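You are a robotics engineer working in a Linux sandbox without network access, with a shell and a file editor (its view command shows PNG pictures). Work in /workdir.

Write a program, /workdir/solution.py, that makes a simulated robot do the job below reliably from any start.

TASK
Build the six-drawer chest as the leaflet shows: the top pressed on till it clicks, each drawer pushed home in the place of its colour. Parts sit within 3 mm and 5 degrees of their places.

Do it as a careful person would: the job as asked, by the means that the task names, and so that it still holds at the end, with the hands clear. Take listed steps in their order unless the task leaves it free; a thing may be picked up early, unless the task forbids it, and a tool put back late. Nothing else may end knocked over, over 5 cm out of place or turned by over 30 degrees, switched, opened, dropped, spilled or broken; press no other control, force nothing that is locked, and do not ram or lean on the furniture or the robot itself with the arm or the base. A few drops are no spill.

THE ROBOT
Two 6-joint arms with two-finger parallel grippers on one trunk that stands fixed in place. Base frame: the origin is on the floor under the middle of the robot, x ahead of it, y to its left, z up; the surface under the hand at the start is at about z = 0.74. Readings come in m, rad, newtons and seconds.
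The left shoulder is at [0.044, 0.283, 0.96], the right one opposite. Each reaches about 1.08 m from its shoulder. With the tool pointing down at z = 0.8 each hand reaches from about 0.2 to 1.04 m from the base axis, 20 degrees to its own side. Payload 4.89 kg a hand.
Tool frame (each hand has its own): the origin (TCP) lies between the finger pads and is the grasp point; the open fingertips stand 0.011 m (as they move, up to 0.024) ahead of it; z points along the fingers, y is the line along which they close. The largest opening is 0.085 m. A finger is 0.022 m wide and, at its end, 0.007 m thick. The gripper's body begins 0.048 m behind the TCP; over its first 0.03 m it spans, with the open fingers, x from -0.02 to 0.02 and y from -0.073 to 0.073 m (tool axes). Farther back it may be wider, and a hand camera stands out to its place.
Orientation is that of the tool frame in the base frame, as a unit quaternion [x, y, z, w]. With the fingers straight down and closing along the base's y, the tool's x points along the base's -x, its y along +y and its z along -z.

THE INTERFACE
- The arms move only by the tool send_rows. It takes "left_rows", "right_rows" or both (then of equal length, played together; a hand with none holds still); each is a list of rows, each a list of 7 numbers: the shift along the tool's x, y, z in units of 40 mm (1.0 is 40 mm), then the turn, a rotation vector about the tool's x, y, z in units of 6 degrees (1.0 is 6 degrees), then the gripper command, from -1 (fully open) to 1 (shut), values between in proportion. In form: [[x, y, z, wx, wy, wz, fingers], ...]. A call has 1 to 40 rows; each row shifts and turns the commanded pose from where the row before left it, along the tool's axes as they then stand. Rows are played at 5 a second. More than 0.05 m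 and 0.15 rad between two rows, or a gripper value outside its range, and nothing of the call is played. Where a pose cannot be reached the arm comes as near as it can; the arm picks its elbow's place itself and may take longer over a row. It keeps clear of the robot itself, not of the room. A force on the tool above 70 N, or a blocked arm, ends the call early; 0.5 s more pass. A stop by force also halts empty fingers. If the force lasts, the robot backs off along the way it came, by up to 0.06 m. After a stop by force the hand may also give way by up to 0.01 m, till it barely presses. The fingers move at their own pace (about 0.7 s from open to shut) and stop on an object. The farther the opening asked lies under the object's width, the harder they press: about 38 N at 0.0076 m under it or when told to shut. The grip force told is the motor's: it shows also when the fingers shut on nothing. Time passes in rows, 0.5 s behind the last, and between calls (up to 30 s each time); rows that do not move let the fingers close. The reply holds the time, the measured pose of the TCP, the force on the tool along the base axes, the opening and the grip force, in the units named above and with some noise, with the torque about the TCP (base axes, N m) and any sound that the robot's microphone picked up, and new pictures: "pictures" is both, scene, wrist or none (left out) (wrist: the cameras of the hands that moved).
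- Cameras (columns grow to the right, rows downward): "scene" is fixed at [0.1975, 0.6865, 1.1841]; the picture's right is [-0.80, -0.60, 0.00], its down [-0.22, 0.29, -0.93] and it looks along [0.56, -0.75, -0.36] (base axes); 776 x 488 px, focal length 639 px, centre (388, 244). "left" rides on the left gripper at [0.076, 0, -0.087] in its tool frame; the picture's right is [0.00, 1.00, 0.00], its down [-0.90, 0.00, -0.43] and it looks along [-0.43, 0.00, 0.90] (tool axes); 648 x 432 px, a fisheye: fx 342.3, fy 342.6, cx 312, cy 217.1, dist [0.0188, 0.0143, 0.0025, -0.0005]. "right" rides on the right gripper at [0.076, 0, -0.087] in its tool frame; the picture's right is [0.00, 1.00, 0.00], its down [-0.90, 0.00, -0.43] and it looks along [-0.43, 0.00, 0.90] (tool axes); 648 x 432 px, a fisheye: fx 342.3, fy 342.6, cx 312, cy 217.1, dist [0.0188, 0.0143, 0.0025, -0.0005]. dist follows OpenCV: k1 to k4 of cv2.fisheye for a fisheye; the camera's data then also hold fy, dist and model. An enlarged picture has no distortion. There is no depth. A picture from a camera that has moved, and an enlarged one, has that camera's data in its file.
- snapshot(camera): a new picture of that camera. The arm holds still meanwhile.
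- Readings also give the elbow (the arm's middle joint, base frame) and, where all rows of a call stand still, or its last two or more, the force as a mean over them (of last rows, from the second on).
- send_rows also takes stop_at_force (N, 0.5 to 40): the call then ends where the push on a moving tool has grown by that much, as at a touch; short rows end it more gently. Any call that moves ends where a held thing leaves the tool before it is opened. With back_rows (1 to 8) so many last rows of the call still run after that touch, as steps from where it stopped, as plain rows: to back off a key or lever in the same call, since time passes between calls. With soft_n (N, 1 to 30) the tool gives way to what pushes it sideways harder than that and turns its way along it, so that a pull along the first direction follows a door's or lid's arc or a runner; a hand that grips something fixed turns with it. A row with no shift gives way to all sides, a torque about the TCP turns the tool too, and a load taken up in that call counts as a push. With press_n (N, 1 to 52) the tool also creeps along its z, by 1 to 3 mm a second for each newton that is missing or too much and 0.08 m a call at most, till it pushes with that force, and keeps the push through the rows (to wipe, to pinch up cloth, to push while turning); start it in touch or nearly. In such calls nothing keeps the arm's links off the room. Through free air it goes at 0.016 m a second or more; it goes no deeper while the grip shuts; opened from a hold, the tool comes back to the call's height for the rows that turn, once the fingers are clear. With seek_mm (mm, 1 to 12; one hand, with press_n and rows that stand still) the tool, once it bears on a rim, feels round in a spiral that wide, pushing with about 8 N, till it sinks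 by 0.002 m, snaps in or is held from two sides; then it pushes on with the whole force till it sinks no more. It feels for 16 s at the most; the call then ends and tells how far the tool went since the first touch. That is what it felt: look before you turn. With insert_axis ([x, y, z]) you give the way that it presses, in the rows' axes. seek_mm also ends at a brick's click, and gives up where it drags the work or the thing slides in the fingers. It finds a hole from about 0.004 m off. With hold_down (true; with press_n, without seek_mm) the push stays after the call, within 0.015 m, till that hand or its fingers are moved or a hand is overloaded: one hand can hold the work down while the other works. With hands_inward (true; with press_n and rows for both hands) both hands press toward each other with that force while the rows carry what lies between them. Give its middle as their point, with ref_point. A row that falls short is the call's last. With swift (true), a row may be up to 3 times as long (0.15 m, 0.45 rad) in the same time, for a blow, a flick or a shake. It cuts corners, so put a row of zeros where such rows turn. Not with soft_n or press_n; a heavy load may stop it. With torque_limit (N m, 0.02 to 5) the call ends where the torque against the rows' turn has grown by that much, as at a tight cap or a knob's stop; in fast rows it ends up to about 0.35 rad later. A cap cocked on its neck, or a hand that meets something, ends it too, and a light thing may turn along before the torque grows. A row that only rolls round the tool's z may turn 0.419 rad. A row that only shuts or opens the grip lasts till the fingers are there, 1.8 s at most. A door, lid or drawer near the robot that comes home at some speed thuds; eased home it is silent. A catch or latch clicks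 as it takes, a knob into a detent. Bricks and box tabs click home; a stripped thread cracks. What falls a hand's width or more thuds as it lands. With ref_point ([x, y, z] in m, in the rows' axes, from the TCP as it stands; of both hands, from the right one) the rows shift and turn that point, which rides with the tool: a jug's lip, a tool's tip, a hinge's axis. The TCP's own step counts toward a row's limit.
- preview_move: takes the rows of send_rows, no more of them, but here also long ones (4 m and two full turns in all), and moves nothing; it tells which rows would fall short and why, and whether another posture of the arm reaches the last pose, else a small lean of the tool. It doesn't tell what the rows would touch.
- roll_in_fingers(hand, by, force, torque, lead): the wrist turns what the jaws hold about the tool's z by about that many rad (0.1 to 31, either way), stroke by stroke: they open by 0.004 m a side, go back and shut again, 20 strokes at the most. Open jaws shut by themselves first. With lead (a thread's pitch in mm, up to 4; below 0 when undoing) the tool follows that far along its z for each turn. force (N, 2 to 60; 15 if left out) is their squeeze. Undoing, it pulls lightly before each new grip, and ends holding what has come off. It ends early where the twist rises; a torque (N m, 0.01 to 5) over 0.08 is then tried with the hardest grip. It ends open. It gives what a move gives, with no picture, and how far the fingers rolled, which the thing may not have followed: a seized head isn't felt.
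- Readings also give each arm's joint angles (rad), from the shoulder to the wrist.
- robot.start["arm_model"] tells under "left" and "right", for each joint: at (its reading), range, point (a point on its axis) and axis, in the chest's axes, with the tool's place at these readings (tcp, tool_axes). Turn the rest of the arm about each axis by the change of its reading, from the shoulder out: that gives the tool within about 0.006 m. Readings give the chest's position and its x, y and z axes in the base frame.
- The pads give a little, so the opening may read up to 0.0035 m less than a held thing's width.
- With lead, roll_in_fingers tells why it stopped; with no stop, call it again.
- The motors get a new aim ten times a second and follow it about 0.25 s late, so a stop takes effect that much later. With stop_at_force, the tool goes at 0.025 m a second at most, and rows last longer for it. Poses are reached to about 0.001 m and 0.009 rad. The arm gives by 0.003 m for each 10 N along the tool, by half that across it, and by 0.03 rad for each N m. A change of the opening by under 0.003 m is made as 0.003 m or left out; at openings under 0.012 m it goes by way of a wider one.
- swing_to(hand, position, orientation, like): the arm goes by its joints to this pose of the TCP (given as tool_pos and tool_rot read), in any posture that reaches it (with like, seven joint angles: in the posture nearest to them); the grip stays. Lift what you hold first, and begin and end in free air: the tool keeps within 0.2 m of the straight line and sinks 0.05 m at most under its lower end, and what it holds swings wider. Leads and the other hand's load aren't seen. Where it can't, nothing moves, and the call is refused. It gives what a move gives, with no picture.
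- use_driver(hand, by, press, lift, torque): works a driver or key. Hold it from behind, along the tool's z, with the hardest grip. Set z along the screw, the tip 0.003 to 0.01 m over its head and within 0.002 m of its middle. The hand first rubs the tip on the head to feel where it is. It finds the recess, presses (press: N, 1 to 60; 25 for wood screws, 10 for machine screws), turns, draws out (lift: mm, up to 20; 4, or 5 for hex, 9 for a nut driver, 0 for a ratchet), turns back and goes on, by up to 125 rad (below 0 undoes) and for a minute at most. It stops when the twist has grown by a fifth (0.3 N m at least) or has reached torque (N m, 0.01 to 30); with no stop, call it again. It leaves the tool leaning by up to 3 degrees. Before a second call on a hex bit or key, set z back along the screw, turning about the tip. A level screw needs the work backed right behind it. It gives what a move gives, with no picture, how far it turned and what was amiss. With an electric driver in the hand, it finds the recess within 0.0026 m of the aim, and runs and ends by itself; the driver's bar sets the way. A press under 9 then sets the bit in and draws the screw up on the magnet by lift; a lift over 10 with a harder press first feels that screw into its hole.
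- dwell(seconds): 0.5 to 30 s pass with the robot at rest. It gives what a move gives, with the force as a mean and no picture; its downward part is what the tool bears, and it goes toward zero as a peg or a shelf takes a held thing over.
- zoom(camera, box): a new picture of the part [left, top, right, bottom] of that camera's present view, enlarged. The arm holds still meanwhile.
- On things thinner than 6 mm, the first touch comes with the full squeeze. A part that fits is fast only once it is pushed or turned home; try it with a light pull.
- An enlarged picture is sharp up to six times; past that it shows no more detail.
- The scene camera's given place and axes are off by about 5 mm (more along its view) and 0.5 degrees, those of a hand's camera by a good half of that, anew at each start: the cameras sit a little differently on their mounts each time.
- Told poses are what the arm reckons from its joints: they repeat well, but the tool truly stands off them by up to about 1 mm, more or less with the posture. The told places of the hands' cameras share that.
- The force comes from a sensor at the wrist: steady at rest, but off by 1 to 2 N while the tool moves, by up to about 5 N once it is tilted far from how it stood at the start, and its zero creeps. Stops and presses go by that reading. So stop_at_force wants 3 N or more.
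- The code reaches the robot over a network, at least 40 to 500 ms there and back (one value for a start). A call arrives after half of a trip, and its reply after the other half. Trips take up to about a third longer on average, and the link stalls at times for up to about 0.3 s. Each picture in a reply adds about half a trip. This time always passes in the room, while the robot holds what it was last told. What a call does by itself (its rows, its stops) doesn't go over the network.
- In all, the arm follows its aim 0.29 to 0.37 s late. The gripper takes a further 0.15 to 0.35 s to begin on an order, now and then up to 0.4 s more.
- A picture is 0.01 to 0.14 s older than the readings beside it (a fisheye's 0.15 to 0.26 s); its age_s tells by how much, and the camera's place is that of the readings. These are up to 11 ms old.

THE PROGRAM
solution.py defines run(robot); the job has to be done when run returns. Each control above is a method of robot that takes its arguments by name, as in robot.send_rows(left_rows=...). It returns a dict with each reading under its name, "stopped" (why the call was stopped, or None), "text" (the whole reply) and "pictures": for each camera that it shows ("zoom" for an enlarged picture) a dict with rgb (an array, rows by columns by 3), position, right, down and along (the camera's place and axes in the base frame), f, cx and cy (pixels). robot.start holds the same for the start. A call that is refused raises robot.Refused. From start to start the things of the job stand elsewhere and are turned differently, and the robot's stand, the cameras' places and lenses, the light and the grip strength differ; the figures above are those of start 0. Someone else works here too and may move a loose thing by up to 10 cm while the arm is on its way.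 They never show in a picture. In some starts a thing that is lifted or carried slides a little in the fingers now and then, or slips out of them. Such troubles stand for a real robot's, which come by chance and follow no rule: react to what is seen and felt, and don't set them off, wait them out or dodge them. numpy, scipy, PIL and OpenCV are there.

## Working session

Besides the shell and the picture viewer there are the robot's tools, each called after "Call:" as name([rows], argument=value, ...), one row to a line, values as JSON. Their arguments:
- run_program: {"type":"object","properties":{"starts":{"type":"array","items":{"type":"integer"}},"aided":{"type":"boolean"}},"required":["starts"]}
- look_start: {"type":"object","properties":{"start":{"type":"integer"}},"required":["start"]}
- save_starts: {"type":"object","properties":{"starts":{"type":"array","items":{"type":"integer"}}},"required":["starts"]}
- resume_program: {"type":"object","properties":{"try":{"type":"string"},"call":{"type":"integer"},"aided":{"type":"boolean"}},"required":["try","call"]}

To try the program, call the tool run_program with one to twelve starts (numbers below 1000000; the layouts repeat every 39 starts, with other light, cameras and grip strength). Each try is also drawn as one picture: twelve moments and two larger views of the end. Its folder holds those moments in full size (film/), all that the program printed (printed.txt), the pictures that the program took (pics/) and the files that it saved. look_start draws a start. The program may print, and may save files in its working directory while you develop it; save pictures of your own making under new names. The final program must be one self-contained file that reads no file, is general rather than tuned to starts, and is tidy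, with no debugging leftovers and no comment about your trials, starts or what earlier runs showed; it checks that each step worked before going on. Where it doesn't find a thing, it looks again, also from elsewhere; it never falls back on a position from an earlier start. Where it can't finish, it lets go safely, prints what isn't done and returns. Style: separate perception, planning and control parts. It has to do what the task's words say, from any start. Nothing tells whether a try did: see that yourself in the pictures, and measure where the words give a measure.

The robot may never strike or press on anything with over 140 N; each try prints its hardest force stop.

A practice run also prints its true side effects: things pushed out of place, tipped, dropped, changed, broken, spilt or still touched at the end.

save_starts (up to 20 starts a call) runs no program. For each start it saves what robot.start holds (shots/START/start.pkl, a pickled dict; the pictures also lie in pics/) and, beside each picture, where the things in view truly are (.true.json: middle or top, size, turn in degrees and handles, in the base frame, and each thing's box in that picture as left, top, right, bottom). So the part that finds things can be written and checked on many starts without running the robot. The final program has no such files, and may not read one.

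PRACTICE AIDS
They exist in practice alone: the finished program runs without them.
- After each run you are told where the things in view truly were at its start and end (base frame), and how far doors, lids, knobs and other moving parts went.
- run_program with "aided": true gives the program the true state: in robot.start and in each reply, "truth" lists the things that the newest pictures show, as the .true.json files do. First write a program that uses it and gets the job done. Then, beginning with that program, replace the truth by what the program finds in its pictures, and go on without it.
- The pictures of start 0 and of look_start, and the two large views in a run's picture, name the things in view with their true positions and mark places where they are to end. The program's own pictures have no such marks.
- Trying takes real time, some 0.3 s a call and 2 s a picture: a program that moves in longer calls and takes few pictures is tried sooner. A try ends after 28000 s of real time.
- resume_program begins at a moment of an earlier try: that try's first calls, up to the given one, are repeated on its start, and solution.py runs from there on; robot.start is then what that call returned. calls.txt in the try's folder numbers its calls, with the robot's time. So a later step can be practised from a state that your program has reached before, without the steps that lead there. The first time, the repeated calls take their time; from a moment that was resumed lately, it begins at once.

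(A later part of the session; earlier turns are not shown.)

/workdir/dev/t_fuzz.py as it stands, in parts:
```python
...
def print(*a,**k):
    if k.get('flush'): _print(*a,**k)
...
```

```bash
cd /workdir; cat src/p7_build.py; cat src/dbg.py
```

```text
class Builder:
    """Carries out the steps of the leaflet."""

    ATTEMPTS = 6
    SEATED = 2.0                    # the most that a part may be seen to stand out of its seat

    def __init__(self, robot):
        self.cell = Cell(robot)
        self.scene, self.survey, self.handler = self.cell.scene, Survey(self.cell), Handler(self.cell)
        self.done = {}              # for each finished step's title, the arm and the part
        self.clicks_before_top = 0

    def at(self, relative):
        return self.scene.frame.pose @ relative

    def carry_out(self, step):
        """Builds one part in; after trouble it frees the hands, looks at all parts afresh and tries again."""
        arm = part = None
        for attempt in range(self.ATTEMPTS):
            try:
                if attempt:
                    self.stand_down()
                if part is None or part.seat is None:
                    if attempt:
                        checkpoint(self.cell, "stood down")  # DBG
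                        self.survey.find_parts()
                        checkpoint(self.cell, "surveyed again")  # DBG
                    arm, part = self.set_in(step)
                self.bring_home(arm, part, step)
                self.done[step.title] = arm, part
                return
            except Trouble as trouble:
                print(f"{step.title}: {trouble}")
                debug_print("TROUBLE", trouble)  # DBG
                if STOP_AT_TROUBLE: raise  # DBG
                if isinstance(trouble, Lost):
                    trouble.part.pose = trouble.taken_from
        raise Trouble(f"{step.title} did not go in")

    def set_in(self, step):
        """Fetches a part and leaves it in or on its place; gives the arm and the part."""
        insert = {TOP: self.insert_top, SHELF: self.feed_in, DRAWER: self.feed_in}.get(step.shape, self.insert_plate)
        arm = self.fetch(step)
        part = arm.held
        checkpoint(self.cell, "fetched")  # DBG
        try:
            insert(arm, step)
        except Lost as lost:
            if np.linalg.norm(offset(self.at(step.seat), part.pose)[0]) > 125:
                raise
            print(f"{step.title}: {lost} at its place")
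            self.handler.release(arm, away=70 * step.outward)
        return arm, part

    def stand_down(self):
        """Puts back what a hand holds, and brings both hands away from the work."""
        for arm in self.cell.arms.values():
            if arm.held:
                self.handler.put_back(arm)
        for arm in self.cell.arms.values():
            self.cell.park(arm)

    def withdraw(self):
        """Ends with empty hands, clear of the work; a part that cannot be put back is set down where it is."""
        for _ in range(3):
            try:
                return self.stand_down()
            except Trouble as trouble:
                print(f"On withdrawing: {trouble}")
            for arm in self.cell.arms.values():
                with contextlib.suppress(Trouble):
                    if arm.held:
                        self.handler.set_down(arm, self.scene.board_height)

    def inspect(self, steps):
        """Looks at every drawer once more, and pushes home one that has come out."""
        for step in steps:
            if step.shape is DRAWER:
                arm, part = self.done.pop(step.title)
                self.cell.park(self.cell.other(arm))
                self.bring_home(arm, part, step)
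                self.done[step.title] = arm, part

    def fetch(self, step):
        """Takes up a part for the step, one that has fallen first, so that it can be carried in; gives the arm.

        A drawer that no hand can take the right way round is first put down in front of the chest.
        """
        scene, handler = self.scene, self.handler
        parts = [part for part in scene.loose() if step.suits(part)]
        if not parts:
            raise Trouble("the part for it is not to be seen")
        if step.shape in (SHELF, DRAWER):
            parts = self.clear_lane(step) or parts
        grips, places = BUILDING_GRIPS[step.shape], [self.at(step.seat) @ place for place in way_in(step)]
        for level in (False, True):
            group = [part for part in parts if scene.rests_level(part) == level]
            arm = handler.take(group, grips, places)
            if not arm and group and step.shape is DRAWER:
                drawer = handler.move_drawer(group, scene.free_places([*map(self.at, TURNING_PLACES)], group))
                arm = drawer and handler.take([drawer], grips, places)
            arm = arm or handler.take_and_pass(group, grips, places)
            if arm:
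                return arm
        raise Trouble("no hand can take the part where it lies and bring it to its place")

    def clear_lane(self, step):
        """Moves aside the drawers that lie in front of the step's opening, but for one that is to go in there."""
        space = lane(step).at(self.scene.frame.pose)
        blocking = [part for part in self.scene.loose() if part.shape is DRAWER and part.hull.clearance(space) < 0]
        wanted = [part for part in blocking if step.suits(part)][:1]
        for drawer in blocking:
            if drawer not in wanted:
                places = self.scene.free_places([*map(self.at, SPARE_PLACES)], [drawer], space)
                if not self.handler.move_drawer([drawer], places):
                    raise Trouble(f"no hand can move the {drawer.name} out of the way")
        return wanted

    def insert_plate(self, arm, step):
        part, handler, seat = arm.held, self.handler, step.seat
        self.thread(arm, seat, [self.at(seat) @ place for place in way_in(step)])
        # The fingers cannot follow the back sheet quite to the floor; it slides down the last bit by itself.
        lowest = -1.5 if step.shape is UPRIGHT else next(
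            (z for z in range(40) if handler.room(arm, arm.tool_for(self.at(seat) @ shift(z=z)), 14, part) > 1.5), 40)
        met = arm.feel(arm.tool_for(self.at(seat) @ shift(z=lowest)), force=8, step=5)
        debug_print("  down", lowest, met, describe(inverse(self.at(seat)) @ part.pose), arm.force)  # DBG
        handler.release(arm, arm.grip.width + 12, (0, 0, 40))

    def thread(self, arm, seat, places):
        """Threads the held plate into its two grooves, one corner after the other."""
        part, helper = arm.held, self.cell.other(arm)
        half = part.shape.solid.halves[:, 0].max()
        corners = np.array([(-half, 0, 0), (half, 0, 0)])
        hand_end = np.sign(arm.grip.tool[0, 3] - 1)
        tilt = np.degrees(1.75 / half)

        def entering(along, aside, height, tilt):
            """The plate over the grooves, with the corner under the hand lower than the other."""
            return (self.at(seat) @ shift(-hand_end * along, aside, POST_TOP - FLOOR + height)
                    @ about((hand_end * half, 0, 0), turn(y=hand_end * tilt)))

        self.cell.travel(arm, arm.tool_for(entering(0, 0, 18, tilt)))
        across = -helper.side * (80 if part.shape is UPRIGHT else 40)
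        self.cell.go_to_view(helper, entering(0, 0, 30, 0)[:3, 3], 300, across, 40)
        region = transform(entering(0, 0, 0, 0), grid((-half - 15, half + 15), (-15, 15), (-30, 125)))
        self.handler.gauge(arm, region, helper, places)
        for aside in (0, 0, 0.4, -0.4, 0.8, -0.8):
            arm.move(arm.tool_for(entering(0.7, aside, 4, tilt)), step=10)
            self.handler.gauge(arm, region, helper, places)
            arm.settle(entering(0.7, aside, 3, tilt), corners, (0.4, 0.25, 0.6))
            stages = ((0.7, -4.5, tilt), (-0.7, -4.5, tilt), (-0.3, -7, 0), (0, -20, 0))
            met = arm.feel(*(arm.tool_for(entering(along, aside, height, lean)) for along, height, lean in stages), force=3.5, step=1)
            debug_print("  threaded", not met, transform(inverse(entering(0, 0, 0, 0)) @ part.pose, corners).round(2).tolist(), arm.force)  # DBG
            if not met:
                return
            arm.move(shift(z=entering(0, 0, 8, 0)[2, 3] - part.pose[2, 3]) @ arm.aim, step=4)
            self.handler.gauge(arm, region, helper, places)
        raise Trouble(f"the {part.name} does not go into its grooves")

    def insert_top(self, arm, step):
        """Lowers the top onto its two pins."""
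        part, helper = arm.held, self.cell.other(arm)
        holes = grid((-57.3,), (-65.8, 65.8), (0,))
        region = transform(self.at(step.seat), grid((-65, 65), (-85, 85), (-50, 25)))
        self.cell.travel(arm, arm.tool_for(self.at(step.seat) @ shift(z=24)))
        self.cell.go_to_view(helper, self.at(step.seat)[:3, 3], 300, -80 * helper.side, 40)
        self.clicks_before_top = self.cell.clicks
        for x, y in ((0, 0), (0, 0), (0.6, 0), (-0.6, 0), (0, 0.6), (0, -0.6)):
            self.handler.gauge(arm, region, helper, [self.at(step.seat)])
            arm.settle(self.at(step.seat) @ shift(x, y, 11), holes, (0.5, 0.5, 1))
            arm.feel(arm.tool_for(self.at(step.seat) @ shift(x, y, -2)), force=5, step=1)
            debug_print("  down", describe(inverse(self.at(step.seat)) @ part.pose), arm.force)  # DBG
            self.handler.gauge(arm, region, helper)
            if np.abs(transform(inverse(self.at(step.seat)) @ part.pose, holes) - holes).max() < 3:
                return self.handler.release(arm, away=(0, 0, 40))
            arm.move(shift(z=15) @ arm.aim, step=5)
        raise Trouble("the top does not go onto its pins")

    def feed_in(self, arm, step):
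        """Feeds a shelf or a drawer into its opening, as far as the fingers can follow."""
        part = arm.held
        start, ready, *inward = feeding_path(step)
        region = transform(self.at(step.seat), grid((-110, 0), (-60, 60), (-12, 75)))
        self.handler.lower(arm, self.at(step.seat) @ start)
        for aside, higher in ((0, 0), (0, 0), (0, 1), (0, -1), (0.8, 0), (-0.8, 0)):
            self.handler.gauge(arm, region, places=[self.at(step.seat) @ place for place in way_in(step)])
            opening = self.at(step.seat) @ shift(0, aside, higher)
            arm.settle(opening @ ready, grid((0, 112), (0,), (0,)), (1, 0.5, 0.7))
            met = arm.feel(*(arm.tool_for(opening @ place) for place in inward), force=4, step=3)
            debug_print("  slid", met, describe(inverse(self.at(step.seat)) @ part.pose), arm.force)  # DBG
            if not met:
                arm.feel(shift(z=0.3 - inward[-1][2, 3] - higher) @ arm.aim, force=3, step=2)
                return self.handler.release(arm, away=(-70, 0, 10))
            arm.move(shift(x=(opening @ start)[0, 3] - part.pose[0, 3]) @ arm.aim, step=5)
        raise Trouble(f"the {part.name} does not go into its opening")

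    def standing_out(self, arm, part, step):
        """Looks how far a part stands out of its seat."""
        scene, seat = self.scene, self.at(step.seat)
        expected = float(np.clip(offset(seat, part.pose)[0] @ step.outward, 0, 70))
        distances = [0 if part.shape is BACK else expected, *range(0, 72, 8)]
        outline = part.shape.edges[:, :3]
        outer_end = outline[outline @ step.outward > (outline @ step.outward).max() - 45]
        region = np.vstack([transform(seat @ pose(out * step.outward), outer_end) for out in (-25, expected + 25)])
        for yaw, pitch in ((-20 * arm.side, 20), (0, 35), (20 * arm.side, 20), (-45 * arm.side, 35)):
            self.cell.go_to_view(arm, region.mean(0), 260, yaw, pitch)
            chest, seen = scene.chest(part), Body(part.shape, seat)
            views = [self.cell.look(arm, region)]
            rating = fit_inserted(seen, step.seat, step.outward, distances, chest, views, scene.loose(part))
            distance, angle = offset(chest.pose @ step.seat, seen.pose)
            out = distance @ step.outward
            debug_print("  seat", part.name, round(rating, 2), describe(inverse(chest.pose @ step.seat) @ seen.pose), "frame", describe(chest.pose))  # DBG
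            debug_draw("seat " + part.name, views, [seen, chest], scene.loose(part))  # DBG
            if rating >= FOUND and np.linalg.norm(distance - out * step.outward) < 2.8 and np.linalg.norm(angle) < 4:
                part.seat = step.seat @ pose(out * step.outward * (out > self.SEATED))
                scene.move_frame(chest.pose)
                return out
        part.seat = None
        raise Trouble(f"the {part.name} is not seen in its place")

    def top_clicked(self):
        return self.cell.clicks > self.clicks_before_top

    def bring_home(self, arm, part, step):
        """Pushes a part till it is seen to sit in its place, and the top till it clicks as well."""
        for attempt in range(4):
            out = self.standing_out(arm, part, step)
            if out <= self.SEATED and (part.shape is not TOP or self.top_clicked()):
                return
            self.push(arm, part, step, out, attempt)
        raise Trouble(f"the {part.name} does not go home")

    def push(self, arm, part, step, out, attempt):
        """Pushes a part home with the shut fingers, harder at each attempt."""
        def tool(distance):
            return self.at(step.seat) @ pose(distance * step.outward) @ touch

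        touch = max(pushing_poses(part.shape), key=lambda each: round(min(
            self.handler.ease_at(arm, part, [self.at(step.seat) @ pose(distance * step.outward) @ each
                                             for distance in (0, out + 20)], 0), 2), 1))
        arm.set_opening(0)
        self.cell.travel(arm, tool(out + 20))
        arm.feel(tool(3), force=5 + 3 * attempt, step=4)
        met = arm.feel(tool(-0.7), force=4 + 3 * attempt, step=1)
        debug_print("  pushed", met, (inverse(self.at(step.seat)) @ arm.tool @ inverse(touch))[:3, 3].round(1), arm.force)  # DBG
        if part.shape is TOP and not self.top_clicked():
            arm.press((0, 0, -15 - 4 * attempt), force=40)
        part.pose = self.at(step.seat)
        arm.move(tool(55), step=15)
        arm.set_opening(68)


def run(robot):
    robot = debug_robot(robot)  # DBG
    builder = Builder(robot)
    steps = []
    if STATE: builder.survey.run = lambda: restore(builder, STATE)  # DBG
    try:
        builder.survey.run()
        checkpoint(builder.cell, "surveyed")  # DBG
        steps = leaflet_steps(builder.scene.colours)
        for step in steps:
            if step.title in builder.done: continue  # DBG
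            debug_print("STEP", step.title, step.colour)  # DBG
            builder.carry_out(step)
            checkpoint(builder.cell, "placed")  # DBG
        builder.inspect(steps)
    except Trouble as trouble:
        print(f"Stopping: {trouble}")
        if STOP_AT_TROUBLE: raise  # DBG
    builder.withdraw()
    left_over = [step.title for step in steps if step.title not in builder.done] if steps else ["the whole chest"]
    print(f"Not done: {', '.join(left_over)}" if left_over else "The chest is built.")
import time as _time, warnings; warnings.filterwarnings("ignore", "Gimbal")
_T0 = _time.time()
def debug_print(*a):
    with open("log.txt", "a") as f: print(f"[{_time.time()-_T0:4.0f}]", *a, file=f)
def describe(m):
    return "(%.2f %.2f %.2f | %.2f %.2f %.2f)" % (*m[:3, 3], *Rotation.from_matrix(m[:3, :3]).as_euler("xyz", degrees=True))
_N = [0]
def overlay(view, bodies, others=()):
    im = ((view.rgb[:, :, ::-1] / 255.) ** 0.8 * 255).astype(np.uint8).copy()
    for b in bodies:
        s = Sighting(view, b, [*bodies, *others])
        if not len(s.edges): continue
        pts, across, off, st, w = s.measure(0.2)
        ok = ((np.abs(off) < 1.6 * w[:, None]) & (st > 0)).any(1)
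        for q, k in zip(view.project(pts)[0], ok):
            cv2.circle(im, tuple(((q - 0.5) * 16).astype(int)), 8, (0, 255, 0) if k else (255, 0, 255), -1, cv2.LINE_AA, 4)
    return im
def debug_draw(tag, views, bodies, others=()):
    _N[0] += 1
    if not views: return
    cv2.imwrite(f"d{_N[0]:03d}_{tag.replace(' ', '_')}.jpg", np.hstack([overlay(v, bodies, others) for v in views]), [cv2.IMWRITE_JPEG_QUALITY, 92])
import pickle as _pickle, base64 as _b64
VERBOSE = [False]
def debug_reply(arm, reply):
    extra = [l for l in reply["text"].split("\n") if not l.startswith(("left_", "right_", "time:", "chest ", "left joints allow", "right joints allow"))]
    extra = [l for l in extra if not l.startswith("stops so far")]
    if any("leant" in l for l in extra): print("LEANT", arm.robot.n, extra)
    if VERBOSE[0] or extra or reply["stopped"]:
        d, a = offset(arm.aim, arm.tool)
        debug_print(f"    #{arm.robot.n} t={reply['time']:.0f}", arm.hand, arm.tool[:3, 3].round(1), "err", (arm.tool[:3, 3] - arm.aim[:3, 3]).round(1), a.round(1), "F", arm.force.round(1), "T", reply[arm.hand + "_ft_torque"], "gap", round(arm.opening, 1), "|", " / ".join(extra)[:400])
class Counting:
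    def __init__(s, robot, n=0):
        s._r = robot; s.n = n; s.start = dict(robot.start); s.Refused = robot.Refused; s.last = robot.start
    def __getattr__(s, name):
        f = getattr(s._r, name)
        def call(*a, **k):
            s.n += 1; s.last = f(*a, **k); return s.last
        return call
SHAPES = lambda: {s.name: s for s in (FRAME, UPRIGHT, BACK, TOP, SHELF, DRAWER)}
def checkpoint(b, tag):
    sc = b.scene; bodies = sc.bodies
    st = dict(n=b.robot.n, tag=tag, bodies=[(x.shape.name, x.pose, x.colour, x.seat) for x in bodies], colours=sc.colours, datum=sc.datum, homes=[(x.shape.name, x.pose, x.colour) for x in sc.homes],
              leaflet=(sc.leaflet.centres, sc.leaflet.axes, sc.leaflet.halves), model=b.robot.start["arm_model"], taken={h: a.taken_from for h, a in b.arms.items()},
              arms={h: (a.aim, a.command, a.camera.mount_error, bodies.index(a.held) if a.held else None, a.in_hand, a.grip and (a.grip.tool, a.grip.width, a.grip.opening, a.grip.outward)) for h, a in b.arms.items()})
    _pickle.dump(st, open(f"state_{b.robot.n:04d}.pkl", "wb"))
    debug_print(f"CHECKPOINT call {b.robot.n} t={b.robot.last.get('time')} {tag}")
def restore(builder, st):
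    b = builder.cell
    bodies = [Body(SHAPES()[n], p, c, s) for n, p, c, s in st["bodies"]]
    sc = b.scene; sc.frame, sc.parts, sc.colours, sc.leaflet, sc.surveyed = bodies[0], bodies[1:], st["colours"], Boxes(*st["leaflet"]), True
    sc.datum = st.get("datum", sc.frame.pose)
    sc.homes = [Body(SHAPES()[n], p, c) for n, p, c in st["homes"]]
    sc.stands = Boxes.joined(Boxes.spanning(STANDS.get(home.shape, [])).at(home.pose) for home in sc.homes)
    for h, (aim, cmd, me, held, inh, grip) in st["arms"].items():
        a = b.arms[h]; a.aim, a.command, a.camera.mount_error, a.in_hand = aim, cmd, me, inh
        a.grip = grip and Grip(*grip)
        a.taken_from = st.get("taken", {}).get(h)
        a.held = bodies[held] if held is not None else None
    for step in leaflet_steps(sc.colours):
        for part in sc.built_in():
            if part.shape is step.shape and np.linalg.norm(part.seat[:3, 3] - step.seat[:3, 3]) < 6:
                part.seat = step.seat; builder.done[step.title] = b.right, part
STATE = None
STOP_AT_TROUBLE = False
def debug_robot(robot):
    r = Counting(robot, STATE["n"] if STATE else 0)
    if STATE: r.start["arm_model"] = STATE["model"]
    return r
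```

```bash
cd /workdir; ls runs/018_start1 | tail -60; tail -90 runs/018_start1/log.txt | cut -c1-330
```

```text
d095_gauge_yellow_drawer.jpg
d096_gauge_yellow_drawer.jpg
d097_seat_yellow_drawer.jpg
d098_seat_yellow_drawer.jpg
d099_seat_yellow_drawer.jpg
d100_seat_yellow_drawer.jpg
d101_seat_blue_drawer.jpg
d102_seat_blue_drawer.jpg
d103_seat_blue_drawer.jpg
d104_seat_red_drawer.jpg
d105_seat_red_drawer.jpg
d106_seat_yellow_drawer.jpg
d107_seat_yellow_drawer.jpg
film
film.png
log.txt
pics
printed.txt
solution.py
state_0041.pkl
state_0050.pkl
state_0068.pkl
state_0077.pkl
state_0091.pkl
state_0100.pkl
state_0116.pkl
state_0139.pkl
state_0155.pkl
state_0164.pkl
state_0188.pkl
state_0197.pkl
state_0216.pkl
state_0224.pkl
state_0226.pkl
state_0262.pkl
state_0299.pkl
state_0318.pkl
state_0326.pkl
state_0346.pkl
state_0354.pkl
state_0356.pkl
state_0392.pkl
state_0400.pkl
state_0436.pkl
state_0472.pkl
state_0491.pkl
state_0500.pkl
state_0511.pkl
state_0520.pkl
state_0539.pkl
state_0547.pkl
state_0565.pkl
state_0587.pkl
state_0605.pkl
state_0614.pkl
state_0633.pkl
state_0656.pkl
state_0674.pkl
state_0698.pkl
state_0735.pkl
[2438]     fits [0.99]
[2438]   gauge red drawer 0.99 moved (0.13 0.05 0.89 | 0.01 3.84 -0.05) frame (866.09 -119.61 752.64 | 0.00 -0.00 0.12)
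[2438]         part in frame (-212.63 -10.66 54.98 | 0.12 3.84 -0.14)
[2439] CHECKPOINT call 656 t=None fetched
[2447]     fits [0.94]
[2447]   gauge red drawer 0.94 moved (-0.21 -0.08 -0.09 | -0.08 -0.07 0.06) frame (866.00 -119.58 752.66 | 0.00 -0.00 0.09)
[2447]         part in frame (-197.63 32.61 113.04 | -0.05 9.73 -0.19)
[2449]   settled after 1 [[0.42, 0.09, -0.55], [0.41, -0.28, -0.03]]
[2459]   slid False (-43.64 0.06 0.69 | -0.04 0.36 -0.19) [-1.94  1.2  -1.7 ]
[2468]     fits [0.99]
[2468]   seat red drawer 0.99 (-43.92 0.28 0.09 | 0.18 -0.37 -0.09) frame (866.25 -119.55 752.61 | 0.00 -0.00 0.17)
[2483]   pushed False [ 0.6 -0.3 -0.7] [-3.01  1.59 -0.85]
[2490]     fits [1.0]
[2490]   seat red drawer 1.0 (0.09 0.58 -0.29 | 0.01 -0.29 0.16) frame (865.75 -119.86 753.17 | 0.00 -0.00 0.05)
[2490] CHECKPOINT call 674 t=None placed
[2490] STEP the top right drawer yellow
[2490]   eases []
[2490]   eases [-41.6, -41.6, -0.1, -0.1]
[2491]   eases 5.812478764808724
[2491]   eases 5.151535265115398
[2496]   still there yellow drawer 0.86 (8.65 0.50 -0.59 | 0.00 0.00 -0.04)
[2509]     fits [0.83]
[2509]   gauge yellow drawer 0.83 moved (-0.16 0.13 0.14 | 0.52 0.12 0.21) frame (866.09 -119.58 753.07 | 0.00 -0.00 0.04)
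[2509]         part in frame (73.54 -242.71 54.11 | 0.06 -0.22 178.68)
[2530]     fits [0.78, 0.7, 0.78, 0.7, 0.29, 0.73]
[2530]   gauge yellow drawer 0.78 moved (-1.45 -0.03 0.28 | -0.31 2.90 -0.13) frame (866.09 -119.58 753.07 | 0.00 -0.00 0.04)
[2530]         part in frame (-213.81 -9.87 25.84 | -0.14 2.79 -0.17)
[2534]   settled after 1 [[-0.12, 0.33, -0.57], [-0.0, 0.03, -0.38]]
[2541]   eases [4.1, 4.1, 4.1, 4.1]
[2550]   still there yellow drawer 0.71 (-2.11 0.18 -0.41 | 0.00 -0.00 -0.04)
[2565]     fits [0.33, 0.86]
[2565]   gauge yellow drawer 0.86 moved (15.65 0.13 -16.11 | 0.05 23.11 -0.34) frame (865.91 -119.61 752.63 | 0.00 -0.00 0.07)
[2565]         part in frame (-198.37 -9.88 38.53 | -0.16 23.11 -0.66)
[2565] CHECKPOINT call 698 t=None fetched
[2573]     fits [0.84]
[2573]   gauge yellow drawer 0.84 moved (0.02 -0.13 0.20 | -0.08 1.50 0.09) frame (867.60 -119.12 752.65 | 0.00 -0.00 -0.01)
[2573]         part in frame (-199.24 -33.85 112.96 | -0.31 11.50 0.07)
[2578]   settled after 2 [[-0.07, -0.17, -0.57], [-0.07, 0.31, -0.47]]
[2588]     #704 t=1817 right [ 743.3 -151.9  890.1] err [0. 0. 0.] [0. 0. 0.] F [-1.4  1.8 -0.7] T [-0.11, -0.31, -0.19] gap 54.1 | stopped in row 36 (right hand): the force on the tool changed by as much as was asked; the commanded pose now lies on the row's line, as far along as the tool got
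[2588]   slid True (-45.83 -0.01 3.15 | -0.18 -0.23 0.16) [-1.4  1.8 -0.7]
[2597]     fits [0.86]
[2597]   gauge yellow drawer 0.86 moved (0.96 0.09 0.69 | 0.08 0.42 0.05) frame (866.02 -119.73 751.88 | 0.00 -0.00 0.08)
[2597]         part in frame (-194.77 -32.22 95.59 | -0.10 0.30 0.12)
[2602]   settled after 2 [[0.08, -0.36, -0.36], [0.08, -0.28, -0.09]]
[2610]     #709 t=1836 right [ 740.  -152.6  887.9] err [0. 0. 0.] [0. 0. 0.] F [-1.4  2.1 -1.6] T [-0.13, -0.33, -0.2] gap 54.1 | stopped in row 36 (right hand): the force on the tool changed by as much as was asked; the commanded pose now lies on the row's line, as far along as the tool got
[2610]   slid True (-46.27 0.26 2.59 | 0.15 -0.32 -0.14) [-1.4  2.1 -1.6]
[2617]     fits [0.86]
[2617]   gauge yellow drawer 0.86 moved (-0.70 -0.07 0.75 | -0.06 0.63 0.15) frame (865.87 -119.88 750.74 | 0.00 -0.00 -0.33)
[2617]         part in frame (-196.95 -34.73 96.13 | 0.08 0.47 0.41)
[2620]   settled after 1 [[0.06, 0.07, 0.21], [0.06, 0.2, -0.04]]
[2628]     #713 t=1852 right [ 739.3 -152.   886.9] err [0. 0. 0.] [0. 0. 0.] F [-1.3  2.3 -1.4] T [-0.13, -0.23, -0.24] gap 54.1 | stopped in row 36 (right hand): the force on the tool changed by as much as was asked; the commanded pose now lies on the row's line, as far along as the tool got
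[2628]   slid True (-46.87 0.09 3.67 | 0.12 -0.30 0.05) [-1.3  2.3 -1.4]
[2636]     fits [0.76, 0.65, 0.65, 0.8]
[2636]   gauge yellow drawer 0.8 moved (-8.72 -0.07 -0.41 | 0.16 -2.43 -0.37) frame (866.20 -119.56 751.61 | 0.00 -0.00 0.08)
[2636]         part in frame (-207.50 -32.05 94.73 | 0.24 -2.73 -0.63)
[2650]   settled after 5 [[-0.33, -0.42, -0.45], [-0.33, 0.11, -0.7]]
[2658]     #721 t=1876 right [ 729.4 -152.   885.5] err [0. 0. 0.] [0. 0. 0.] F [-2.1  1.7 -0.2] T [-0.12, -0.35, -0.18] gap 54.1 | stopped in row 29 (right hand): the force on the tool changed by as much as was asked; the commanded pose now lies on the row's line, as far along as the tool got
[2658]   slid True (-67.78 0.41 0.57 | -0.06 -0.33 0.00) [-2.1  1.7 -0.2]
[2667]     fits [0.44, 0.84]
[2667]   gauge yellow drawer 0.84 moved (8.73 -0.03 -1.88 | -0.09 1.73 0.17) frame (866.63 -119.44 753.10 | 0.00 -0.00 0.12)
[2667]         part in frame (-188.91 -33.12 89.88 | -0.16 2.02 0.13)
[2674]   settled after 2 [[0.12, -0.47, 0.02], [0.12, -0.2, -0.37]]
[2684]   slid False (-43.14 0.52 2.71 | -0.06 -0.13 -0.07) [-3.74  1.75  0.11]
[2686]     #727 t=1897 right [ 744.6 -151.8  890.3] err [0. 0. 0.] [0. 0. 0.] F [-4.7  1.8  1.9] T [-0.05, -0.41, -0.17] gap 54.1 | stopped in row 3 (right hand): the force on the tool changed by as much as was asked; the commanded pose now lies on the row's line, as far along as the tool got
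[2696]     fits [0.38, 0.58, 0.35, 0.57, 0.57, 0.33, 0.37, 0.34, 0.37, 0.37]
[2696]   seat yellow drawer 0.58 (2.00 0.33 1.42 | -0.00 0.96 -0.16) frame (865.91 -119.74 752.62 | 0.00 -0.00 0.18)
[2702]     fits [0.56, 0.52, 0.51, 0.41, 0.59, 0.6, 0.56, 0.4, 0.41, 0.41]
[2702]   seat yellow drawer 0.6 (-32.94 1.43 1.87 | 1.19 0.62 1.13) frame (866.80 -120.24 751.97 | 0.00 -0.00 0.11)
[2708]     fits [0.35, 0.52, 0.69, 0.6, 0.52, 0.4, 0.34, 0.34, 0.29, 0.27]
[2708]   seat yellow drawer 0.69 (1.75 -1.59 1.82 | -0.33 0.97 -0.02) frame (866.34 -119.71 752.26 | 0.00 -0.00 0.04)
[2708] CHECKPOINT call 735 t=None placed
[2713]     fits [1.0]
[2713]   seat yellow drawer 1.0 (-0.94 0.31 0.32 | -0.01 0.43 0.23) frame (866.29 -119.64 753.26 | 0.00 -0.00 0.05)
[2716]     fits [1.0]
[2716]   seat blue drawer 1.0 (-0.88 -0.25 0.84 | -0.03 0.60 -0.06) frame (866.55 -119.79 752.95 | 0.00 -0.00 0.30)
[2724]     fits [0.98]
[2724]   seat blue drawer 0.98 (-2.01 0.56 2.00 | -0.02 0.55 -0.06) frame (867.48 -119.99 751.74 | -0.00 -0.00 0.05)
[2732]     #746 t=1937 left [764.8 -86.7 834.5] err [0. 0. 0.] [0. 0. 0.] F [0.1 0.  0.6] T [-0.05, 0.09, -0.01] gap 0.0 | stopped in row 5 (left hand): the force on the tool changed by as much as was asked; the commanded pose now lies on the row's line, as far along as the tool got
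[2732]   pushed True [0.3 0.2 0.1] [0.1 0.  0.6]
[2740]     fits [1.0]
[2741]   seat blue drawer 1.0 (-1.42 0.52 2.17 | -0.06 0.66 -0.04) frame (867.32 -119.86 751.77 | -0.00 -0.00 0.08)
[2749]     fits [1.0]
[2749]   seat red drawer 1.0 (-1.10 -0.11 1.37 | 0.08 -0.29 0.07) frame (866.73 -119.81 751.64 | 0.00 -0.00 0.19)
[2752]     fits [0.99]
[2752]   seat red drawer 0.99 (0.01 0.47 -0.08 | 0.05 -0.38 0.20) frame (865.88 -119.63 752.94 | 0.00 -0.00 0.05)
[2757]     fits [0.56, 0.56, 0.61, 0.59, 0.6, 0.39, 0.39, 0.35, 0.44, 0.28]
[2757]   seat yellow drawer 0.61 (-17.58 -0.06 -0.15 | -0.18 -0.93 -0.24) frame (866.81 -119.75 752.27 | 0.00 -0.00 0.15)
[2767]   pushed False [ 0.  -0.9 -0.3] [-1.51  0.66 -0.59]
[2775]     fits [0.83]
[2775]   seat yellow drawer 0.83 (2.07 1.76 1.49 | 0.13 0.79 -0.14) frame (866.43 -120.03 752.38 | 0.00 -0.00 0.20)
```

```bash
cd /workdir; cat dev/lg.sh dev/mk_inject.sh dev/build.py; ls dev; cat dev/lib.py dev/replay.py
```

```text
# lg.sh RUN [from-pattern]: the log without the calls
grep -v "^\[ *[0-9]*\]     #\|CHECKPOINT\|eases\|candidate\|part in frame\|leaflet cluster\|settled\|marks\|^\[ *[0-9]*\] found\|fits \[[0-9.]*\]" /workdir/runs/$1/log.txt | sed 's/ frame (.*//; s/^\[ *[0-9]*\] //' | cut -c1-150
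# mk_inject.sh SEED "PLANS-dict" [build args]
cd /workdir; (cat dev/x_which.py; echo "SEED = $1; PLANS = $2"; cat dev/x_inject_body.py) > /tmp/x_inject.py; shift; shift; python3 dev/build.py extra=/tmp/x_inject.py "$@"
"""build.py [final] [state=PATH] [extra=FILE]: assembles solution.py from src/"""
import sys, glob, base64, re
args = dict(a.split('=') if '=' in a else (a, 1) for a in sys.argv[1:])
text = '\n\n'.join(open(f).read().rstrip('\n') + '\n' for f in sorted(glob.glob('/workdir/src/p[0-9]_*.py')))
if 'final' in args:
    text = ''.join(l for l in text.splitlines(True) if not l.rstrip().endswith('# DBG'))
else:
    text += '\n\n' + open('/workdir/src/dbg.py').read()
    if 'state' in args:
        text += '\nSTATE = _pickle.loads(_b64.b64decode(%r))\n' % base64.b64encode(open(args['state'], 'rb').read())
    if 'v' in args: text += '\nVERBOSE[0] = True\n'
    if 'stop' in args: text += '\nSTOP_AT_TROUBLE = True\n'
    if 'extra' in args: text += '\n' + open(args['extra']).read()
compile(text, 'solution.py', 'exec')
open('/workdir/solution.py', 'w').write(text); print(len(text.splitlines()), 'lines')
base.py
build.py
e1.py
e2.py
e3.py
e4.py
e5.py
edit.py
fake.py
fallen_0.pkl
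fallen_12.pkl
fallen_13.pkl
fallen_5.pkl
g_frame.py
g_parts.py
g_parts2.py
geofit.py
kin.py
lg.sh
lib.py
mk_inject.sh
mont.py
plan_all.sh
replay.py
solution_v15.py
src_mid
src_v15
t_corner.py
t_fallen.py
t_fallen2.py
t_fallen3.py
t_first.py
t_fuzz.py
t_plan.py
t_search.py
t_seat.py
tools.py
x_carry.py
x_drop.py
x_inject_body.py
x_room.py
x_which.py
"""offline access to the program's parts"""
import glob, json, sys, pickle, time
for _f in sorted(glob.glob('/workdir/src/p[0-9]_*.py'))+['/workdir/src/dbg.py']:
    exec(compile(open(_f).read(), _f, 'exec'))
np.set_printoptions(precision=2, suppress=True, linewidth=160)
class FakeCam:
    def __init__(s, c=None):
        s.mount_error = np.eye(4) if c is None else pose(np.array(c[:3])*1000) @ turn(*np.degrees(c[3:]))
ON_TOOL = pose((76,0,-87), Rotation.from_matrix(np.array([[0,1,0],[-.9026,0,-.4305],[-.4305,0,.9026]]).T).as_matrix())
def loadv(path, cam, gap=85):
    d = json.load(open(path.replace('.png', '.json'))); d['rgb'] = cv2.imread(path)[:, :, ::-1].copy()
    v = View(d, cam, None); v.tool = v.told @ inverse(ON_TOOL); v.blockers = gripper_boxes(gap).at(v.tool); return v
def tile(ims, cols, out='/tmp/m.png', size=None):
    if size: ims=[cv2.resize(i,(size,size*i.shape[0]//i.shape[1]),interpolation=cv2.INTER_AREA) for i in ims]
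    h=max(i.shape[0] for i in ims); w=max(i.shape[1] for i in ims)
    ims=[cv2.copyMakeBorder(i,0,h-i.shape[0]+3,0,w-i.shape[1]+3,cv2.BORDER_CONSTANT) for i in ims]
    while len(ims)%cols: ims.append(ims[0]*0)
    cv2.imwrite(out,np.vstack([np.hstack(ims[i:i+cols]) for i in range(0,len(ims),cols)]))
def debug_print(*a): print(*a)
def zooms(run): return sorted(glob.glob(f'/workdir/runs/{run}/pics/*_zoom.png'))
"""offline replay of the fits of a (non-resumed) run"""
exec(open('/workdir/dev/lib.py').read())
import re, os
def load_state(run,n):
    st=pickle.load(open(f'/workdir/runs/{run}/state_{n:04d}.pkl','rb'))
    sc=Scene(); bodies=[Body(SHAPES()[a],p,c,s) for a,p,c,s in st['bodies']]
    sc.frame,sc.parts,sc.colours,sc.datum=bodies[0],bodies[1:],st['colours'],st['datum']
    sc.leaflet=Boxes(*st['leaflet']); cams={}
    for h,v in st['arms'].items(): cams[h]=FakeCam(); cams[h].mount_error=v[2]
    return sc,cams,st,bodies
def zoom_map(run):
    calls=[int(l.split()[0]) for l in open(f'/workdir/runs/{run}/calls.txt') if l.strip().endswith('zoom')]
    files=sorted(zooms(run),key=lambda f:int(os.path.basename(f).split('_')[0]))
    return dict(zip(calls[-len(files):],files))
def events(run):
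    """(kind, name, step title, [(call, hand, gap)], previous checkpoint, next 'placed' checkpoint, line)"""
    lines=open(f'/workdir/runs/{run}/log.txt').read().split('\n'); out=[]; n=0; gap={}; hand=None; title=None; prev=None
    zs=zoom_map(run)
    for i,l in enumerate(lines):
        m=re.search(r'#(\d+) t=\d+ (\w+) .* gap ([\d.]+)',l)
        if m: n=int(m[1]); hand=m[2]; gap[hand]=float(m[3]); continue
        m=re.search(r'CHECKPOINT call (\d+)',l)
        if m: prev=int(m[1])
        m=re.search(r'STEP (the .*) (\w+)$',l)
        if m: title=m[1]
        m=re.search(r'\]   (seat|gauge|still there) ([a-z ]+) [\d.]+',l)
        if m:
            calls=[]
            while n+1 in zs and (not calls or m[1]=='gauge'): n+=1; calls.append(n)
            nxt=next((int(re.search(r'call (\d+)',k)[1]) for k in lines[i:] if 'CHECKPOINT' in k and 'placed' in k),None)
            out.append(dict(kind=m[1],name=m[2],title=title,calls=calls,gap=dict(gap),hand=hand,prev=prev,next=nxt,line=l))
    return out
def views_of(run,e,cams,holder=None):
    zs=zoom_map(run); first=holder or e['hand']; hands=[first,'left' if first=='right' else 'right']
    vs=[loadv(zs[c],cams[h],e['gap'].get(h,85)) for c,h in zip(e['calls'],hands)]
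    B=Boxes.joined(v.blockers for v in vs)
    for v in vs: v.blockers=B
    return vs
def held_by(st): return next(h for h,v in st['arms'].items() if v[3] is not None)
```

```bash
cd /workdir; python3 - <<'E'
import cv2,glob,numpy as np
fs=sorted(glob.glob('runs/018_start1/d0[89]*.jpg'))+sorted(glob.glob('runs/018_start1/d10*.jpg'))
for f in fs: print(f)
sel=[f for f in fs if any(k in f for k in('d090','d091','d092','d096','d097','d098','d099','d107'))]
ims=[cv2.resize(cv2.imread(f),(480,480)) for f in sel]
cv2.imwrite('/tmp/m.png',np.vstack([np.hstack(ims[:4]),np.hstack(ims[4:8])]))
E
```

```text
runs/018_start1/d080_gauge_red_drawer.jpg
runs/018_start1/d081_gauge_red_drawer.jpg
runs/018_start1/d082_there_red_drawer.jpg
runs/018_start1/d083_gauge_red_drawer.jpg
runs/018_start1/d084_gauge_red_drawer.jpg
runs/018_start1/d085_seat_red_drawer.jpg
runs/018_start1/d086_seat_red_drawer.jpg
runs/018_start1/d087_there_yellow_drawer.jpg
runs/018_start1/d088_gauge_yellow_drawer.jpg
runs/018_start1/d089_gauge_yellow_drawer.jpg
runs/018_start1/d090_there_yellow_drawer.jpg
runs/018_start1/d091_gauge_yellow_drawer.jpg
runs/018_start1/d092_gauge_yellow_drawer.jpg
runs/018_start1/d093_gauge_yellow_drawer.jpg
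runs/018_start1/d094_gauge_yellow_drawer.jpg
runs/018_start1/d095_gauge_yellow_drawer.jpg
runs/018_start1/d096_gauge_yellow_drawer.jpg
runs/018_start1/d097_seat_yellow_drawer.jpg
runs/018_start1/d098_seat_yellow_drawer.jpg
runs/018_start1/d099_seat_yellow_drawer.jpg
runs/018_start1/d100_seat_yellow_drawer.jpg
runs/018_start1/d101_seat_blue_drawer.jpg
runs/018_start1/d102_seat_blue_drawer.jpg
runs/018_start1/d103_seat_blue_drawer.jpg
runs/018_start1/d104_seat_red_drawer.jpg
runs/018_start1/d105_seat_red_drawer.jpg
runs/018_start1/d106_seat_yellow_drawer.jpg
runs/018_start1/d107_seat_yellow_drawer.jpg
```

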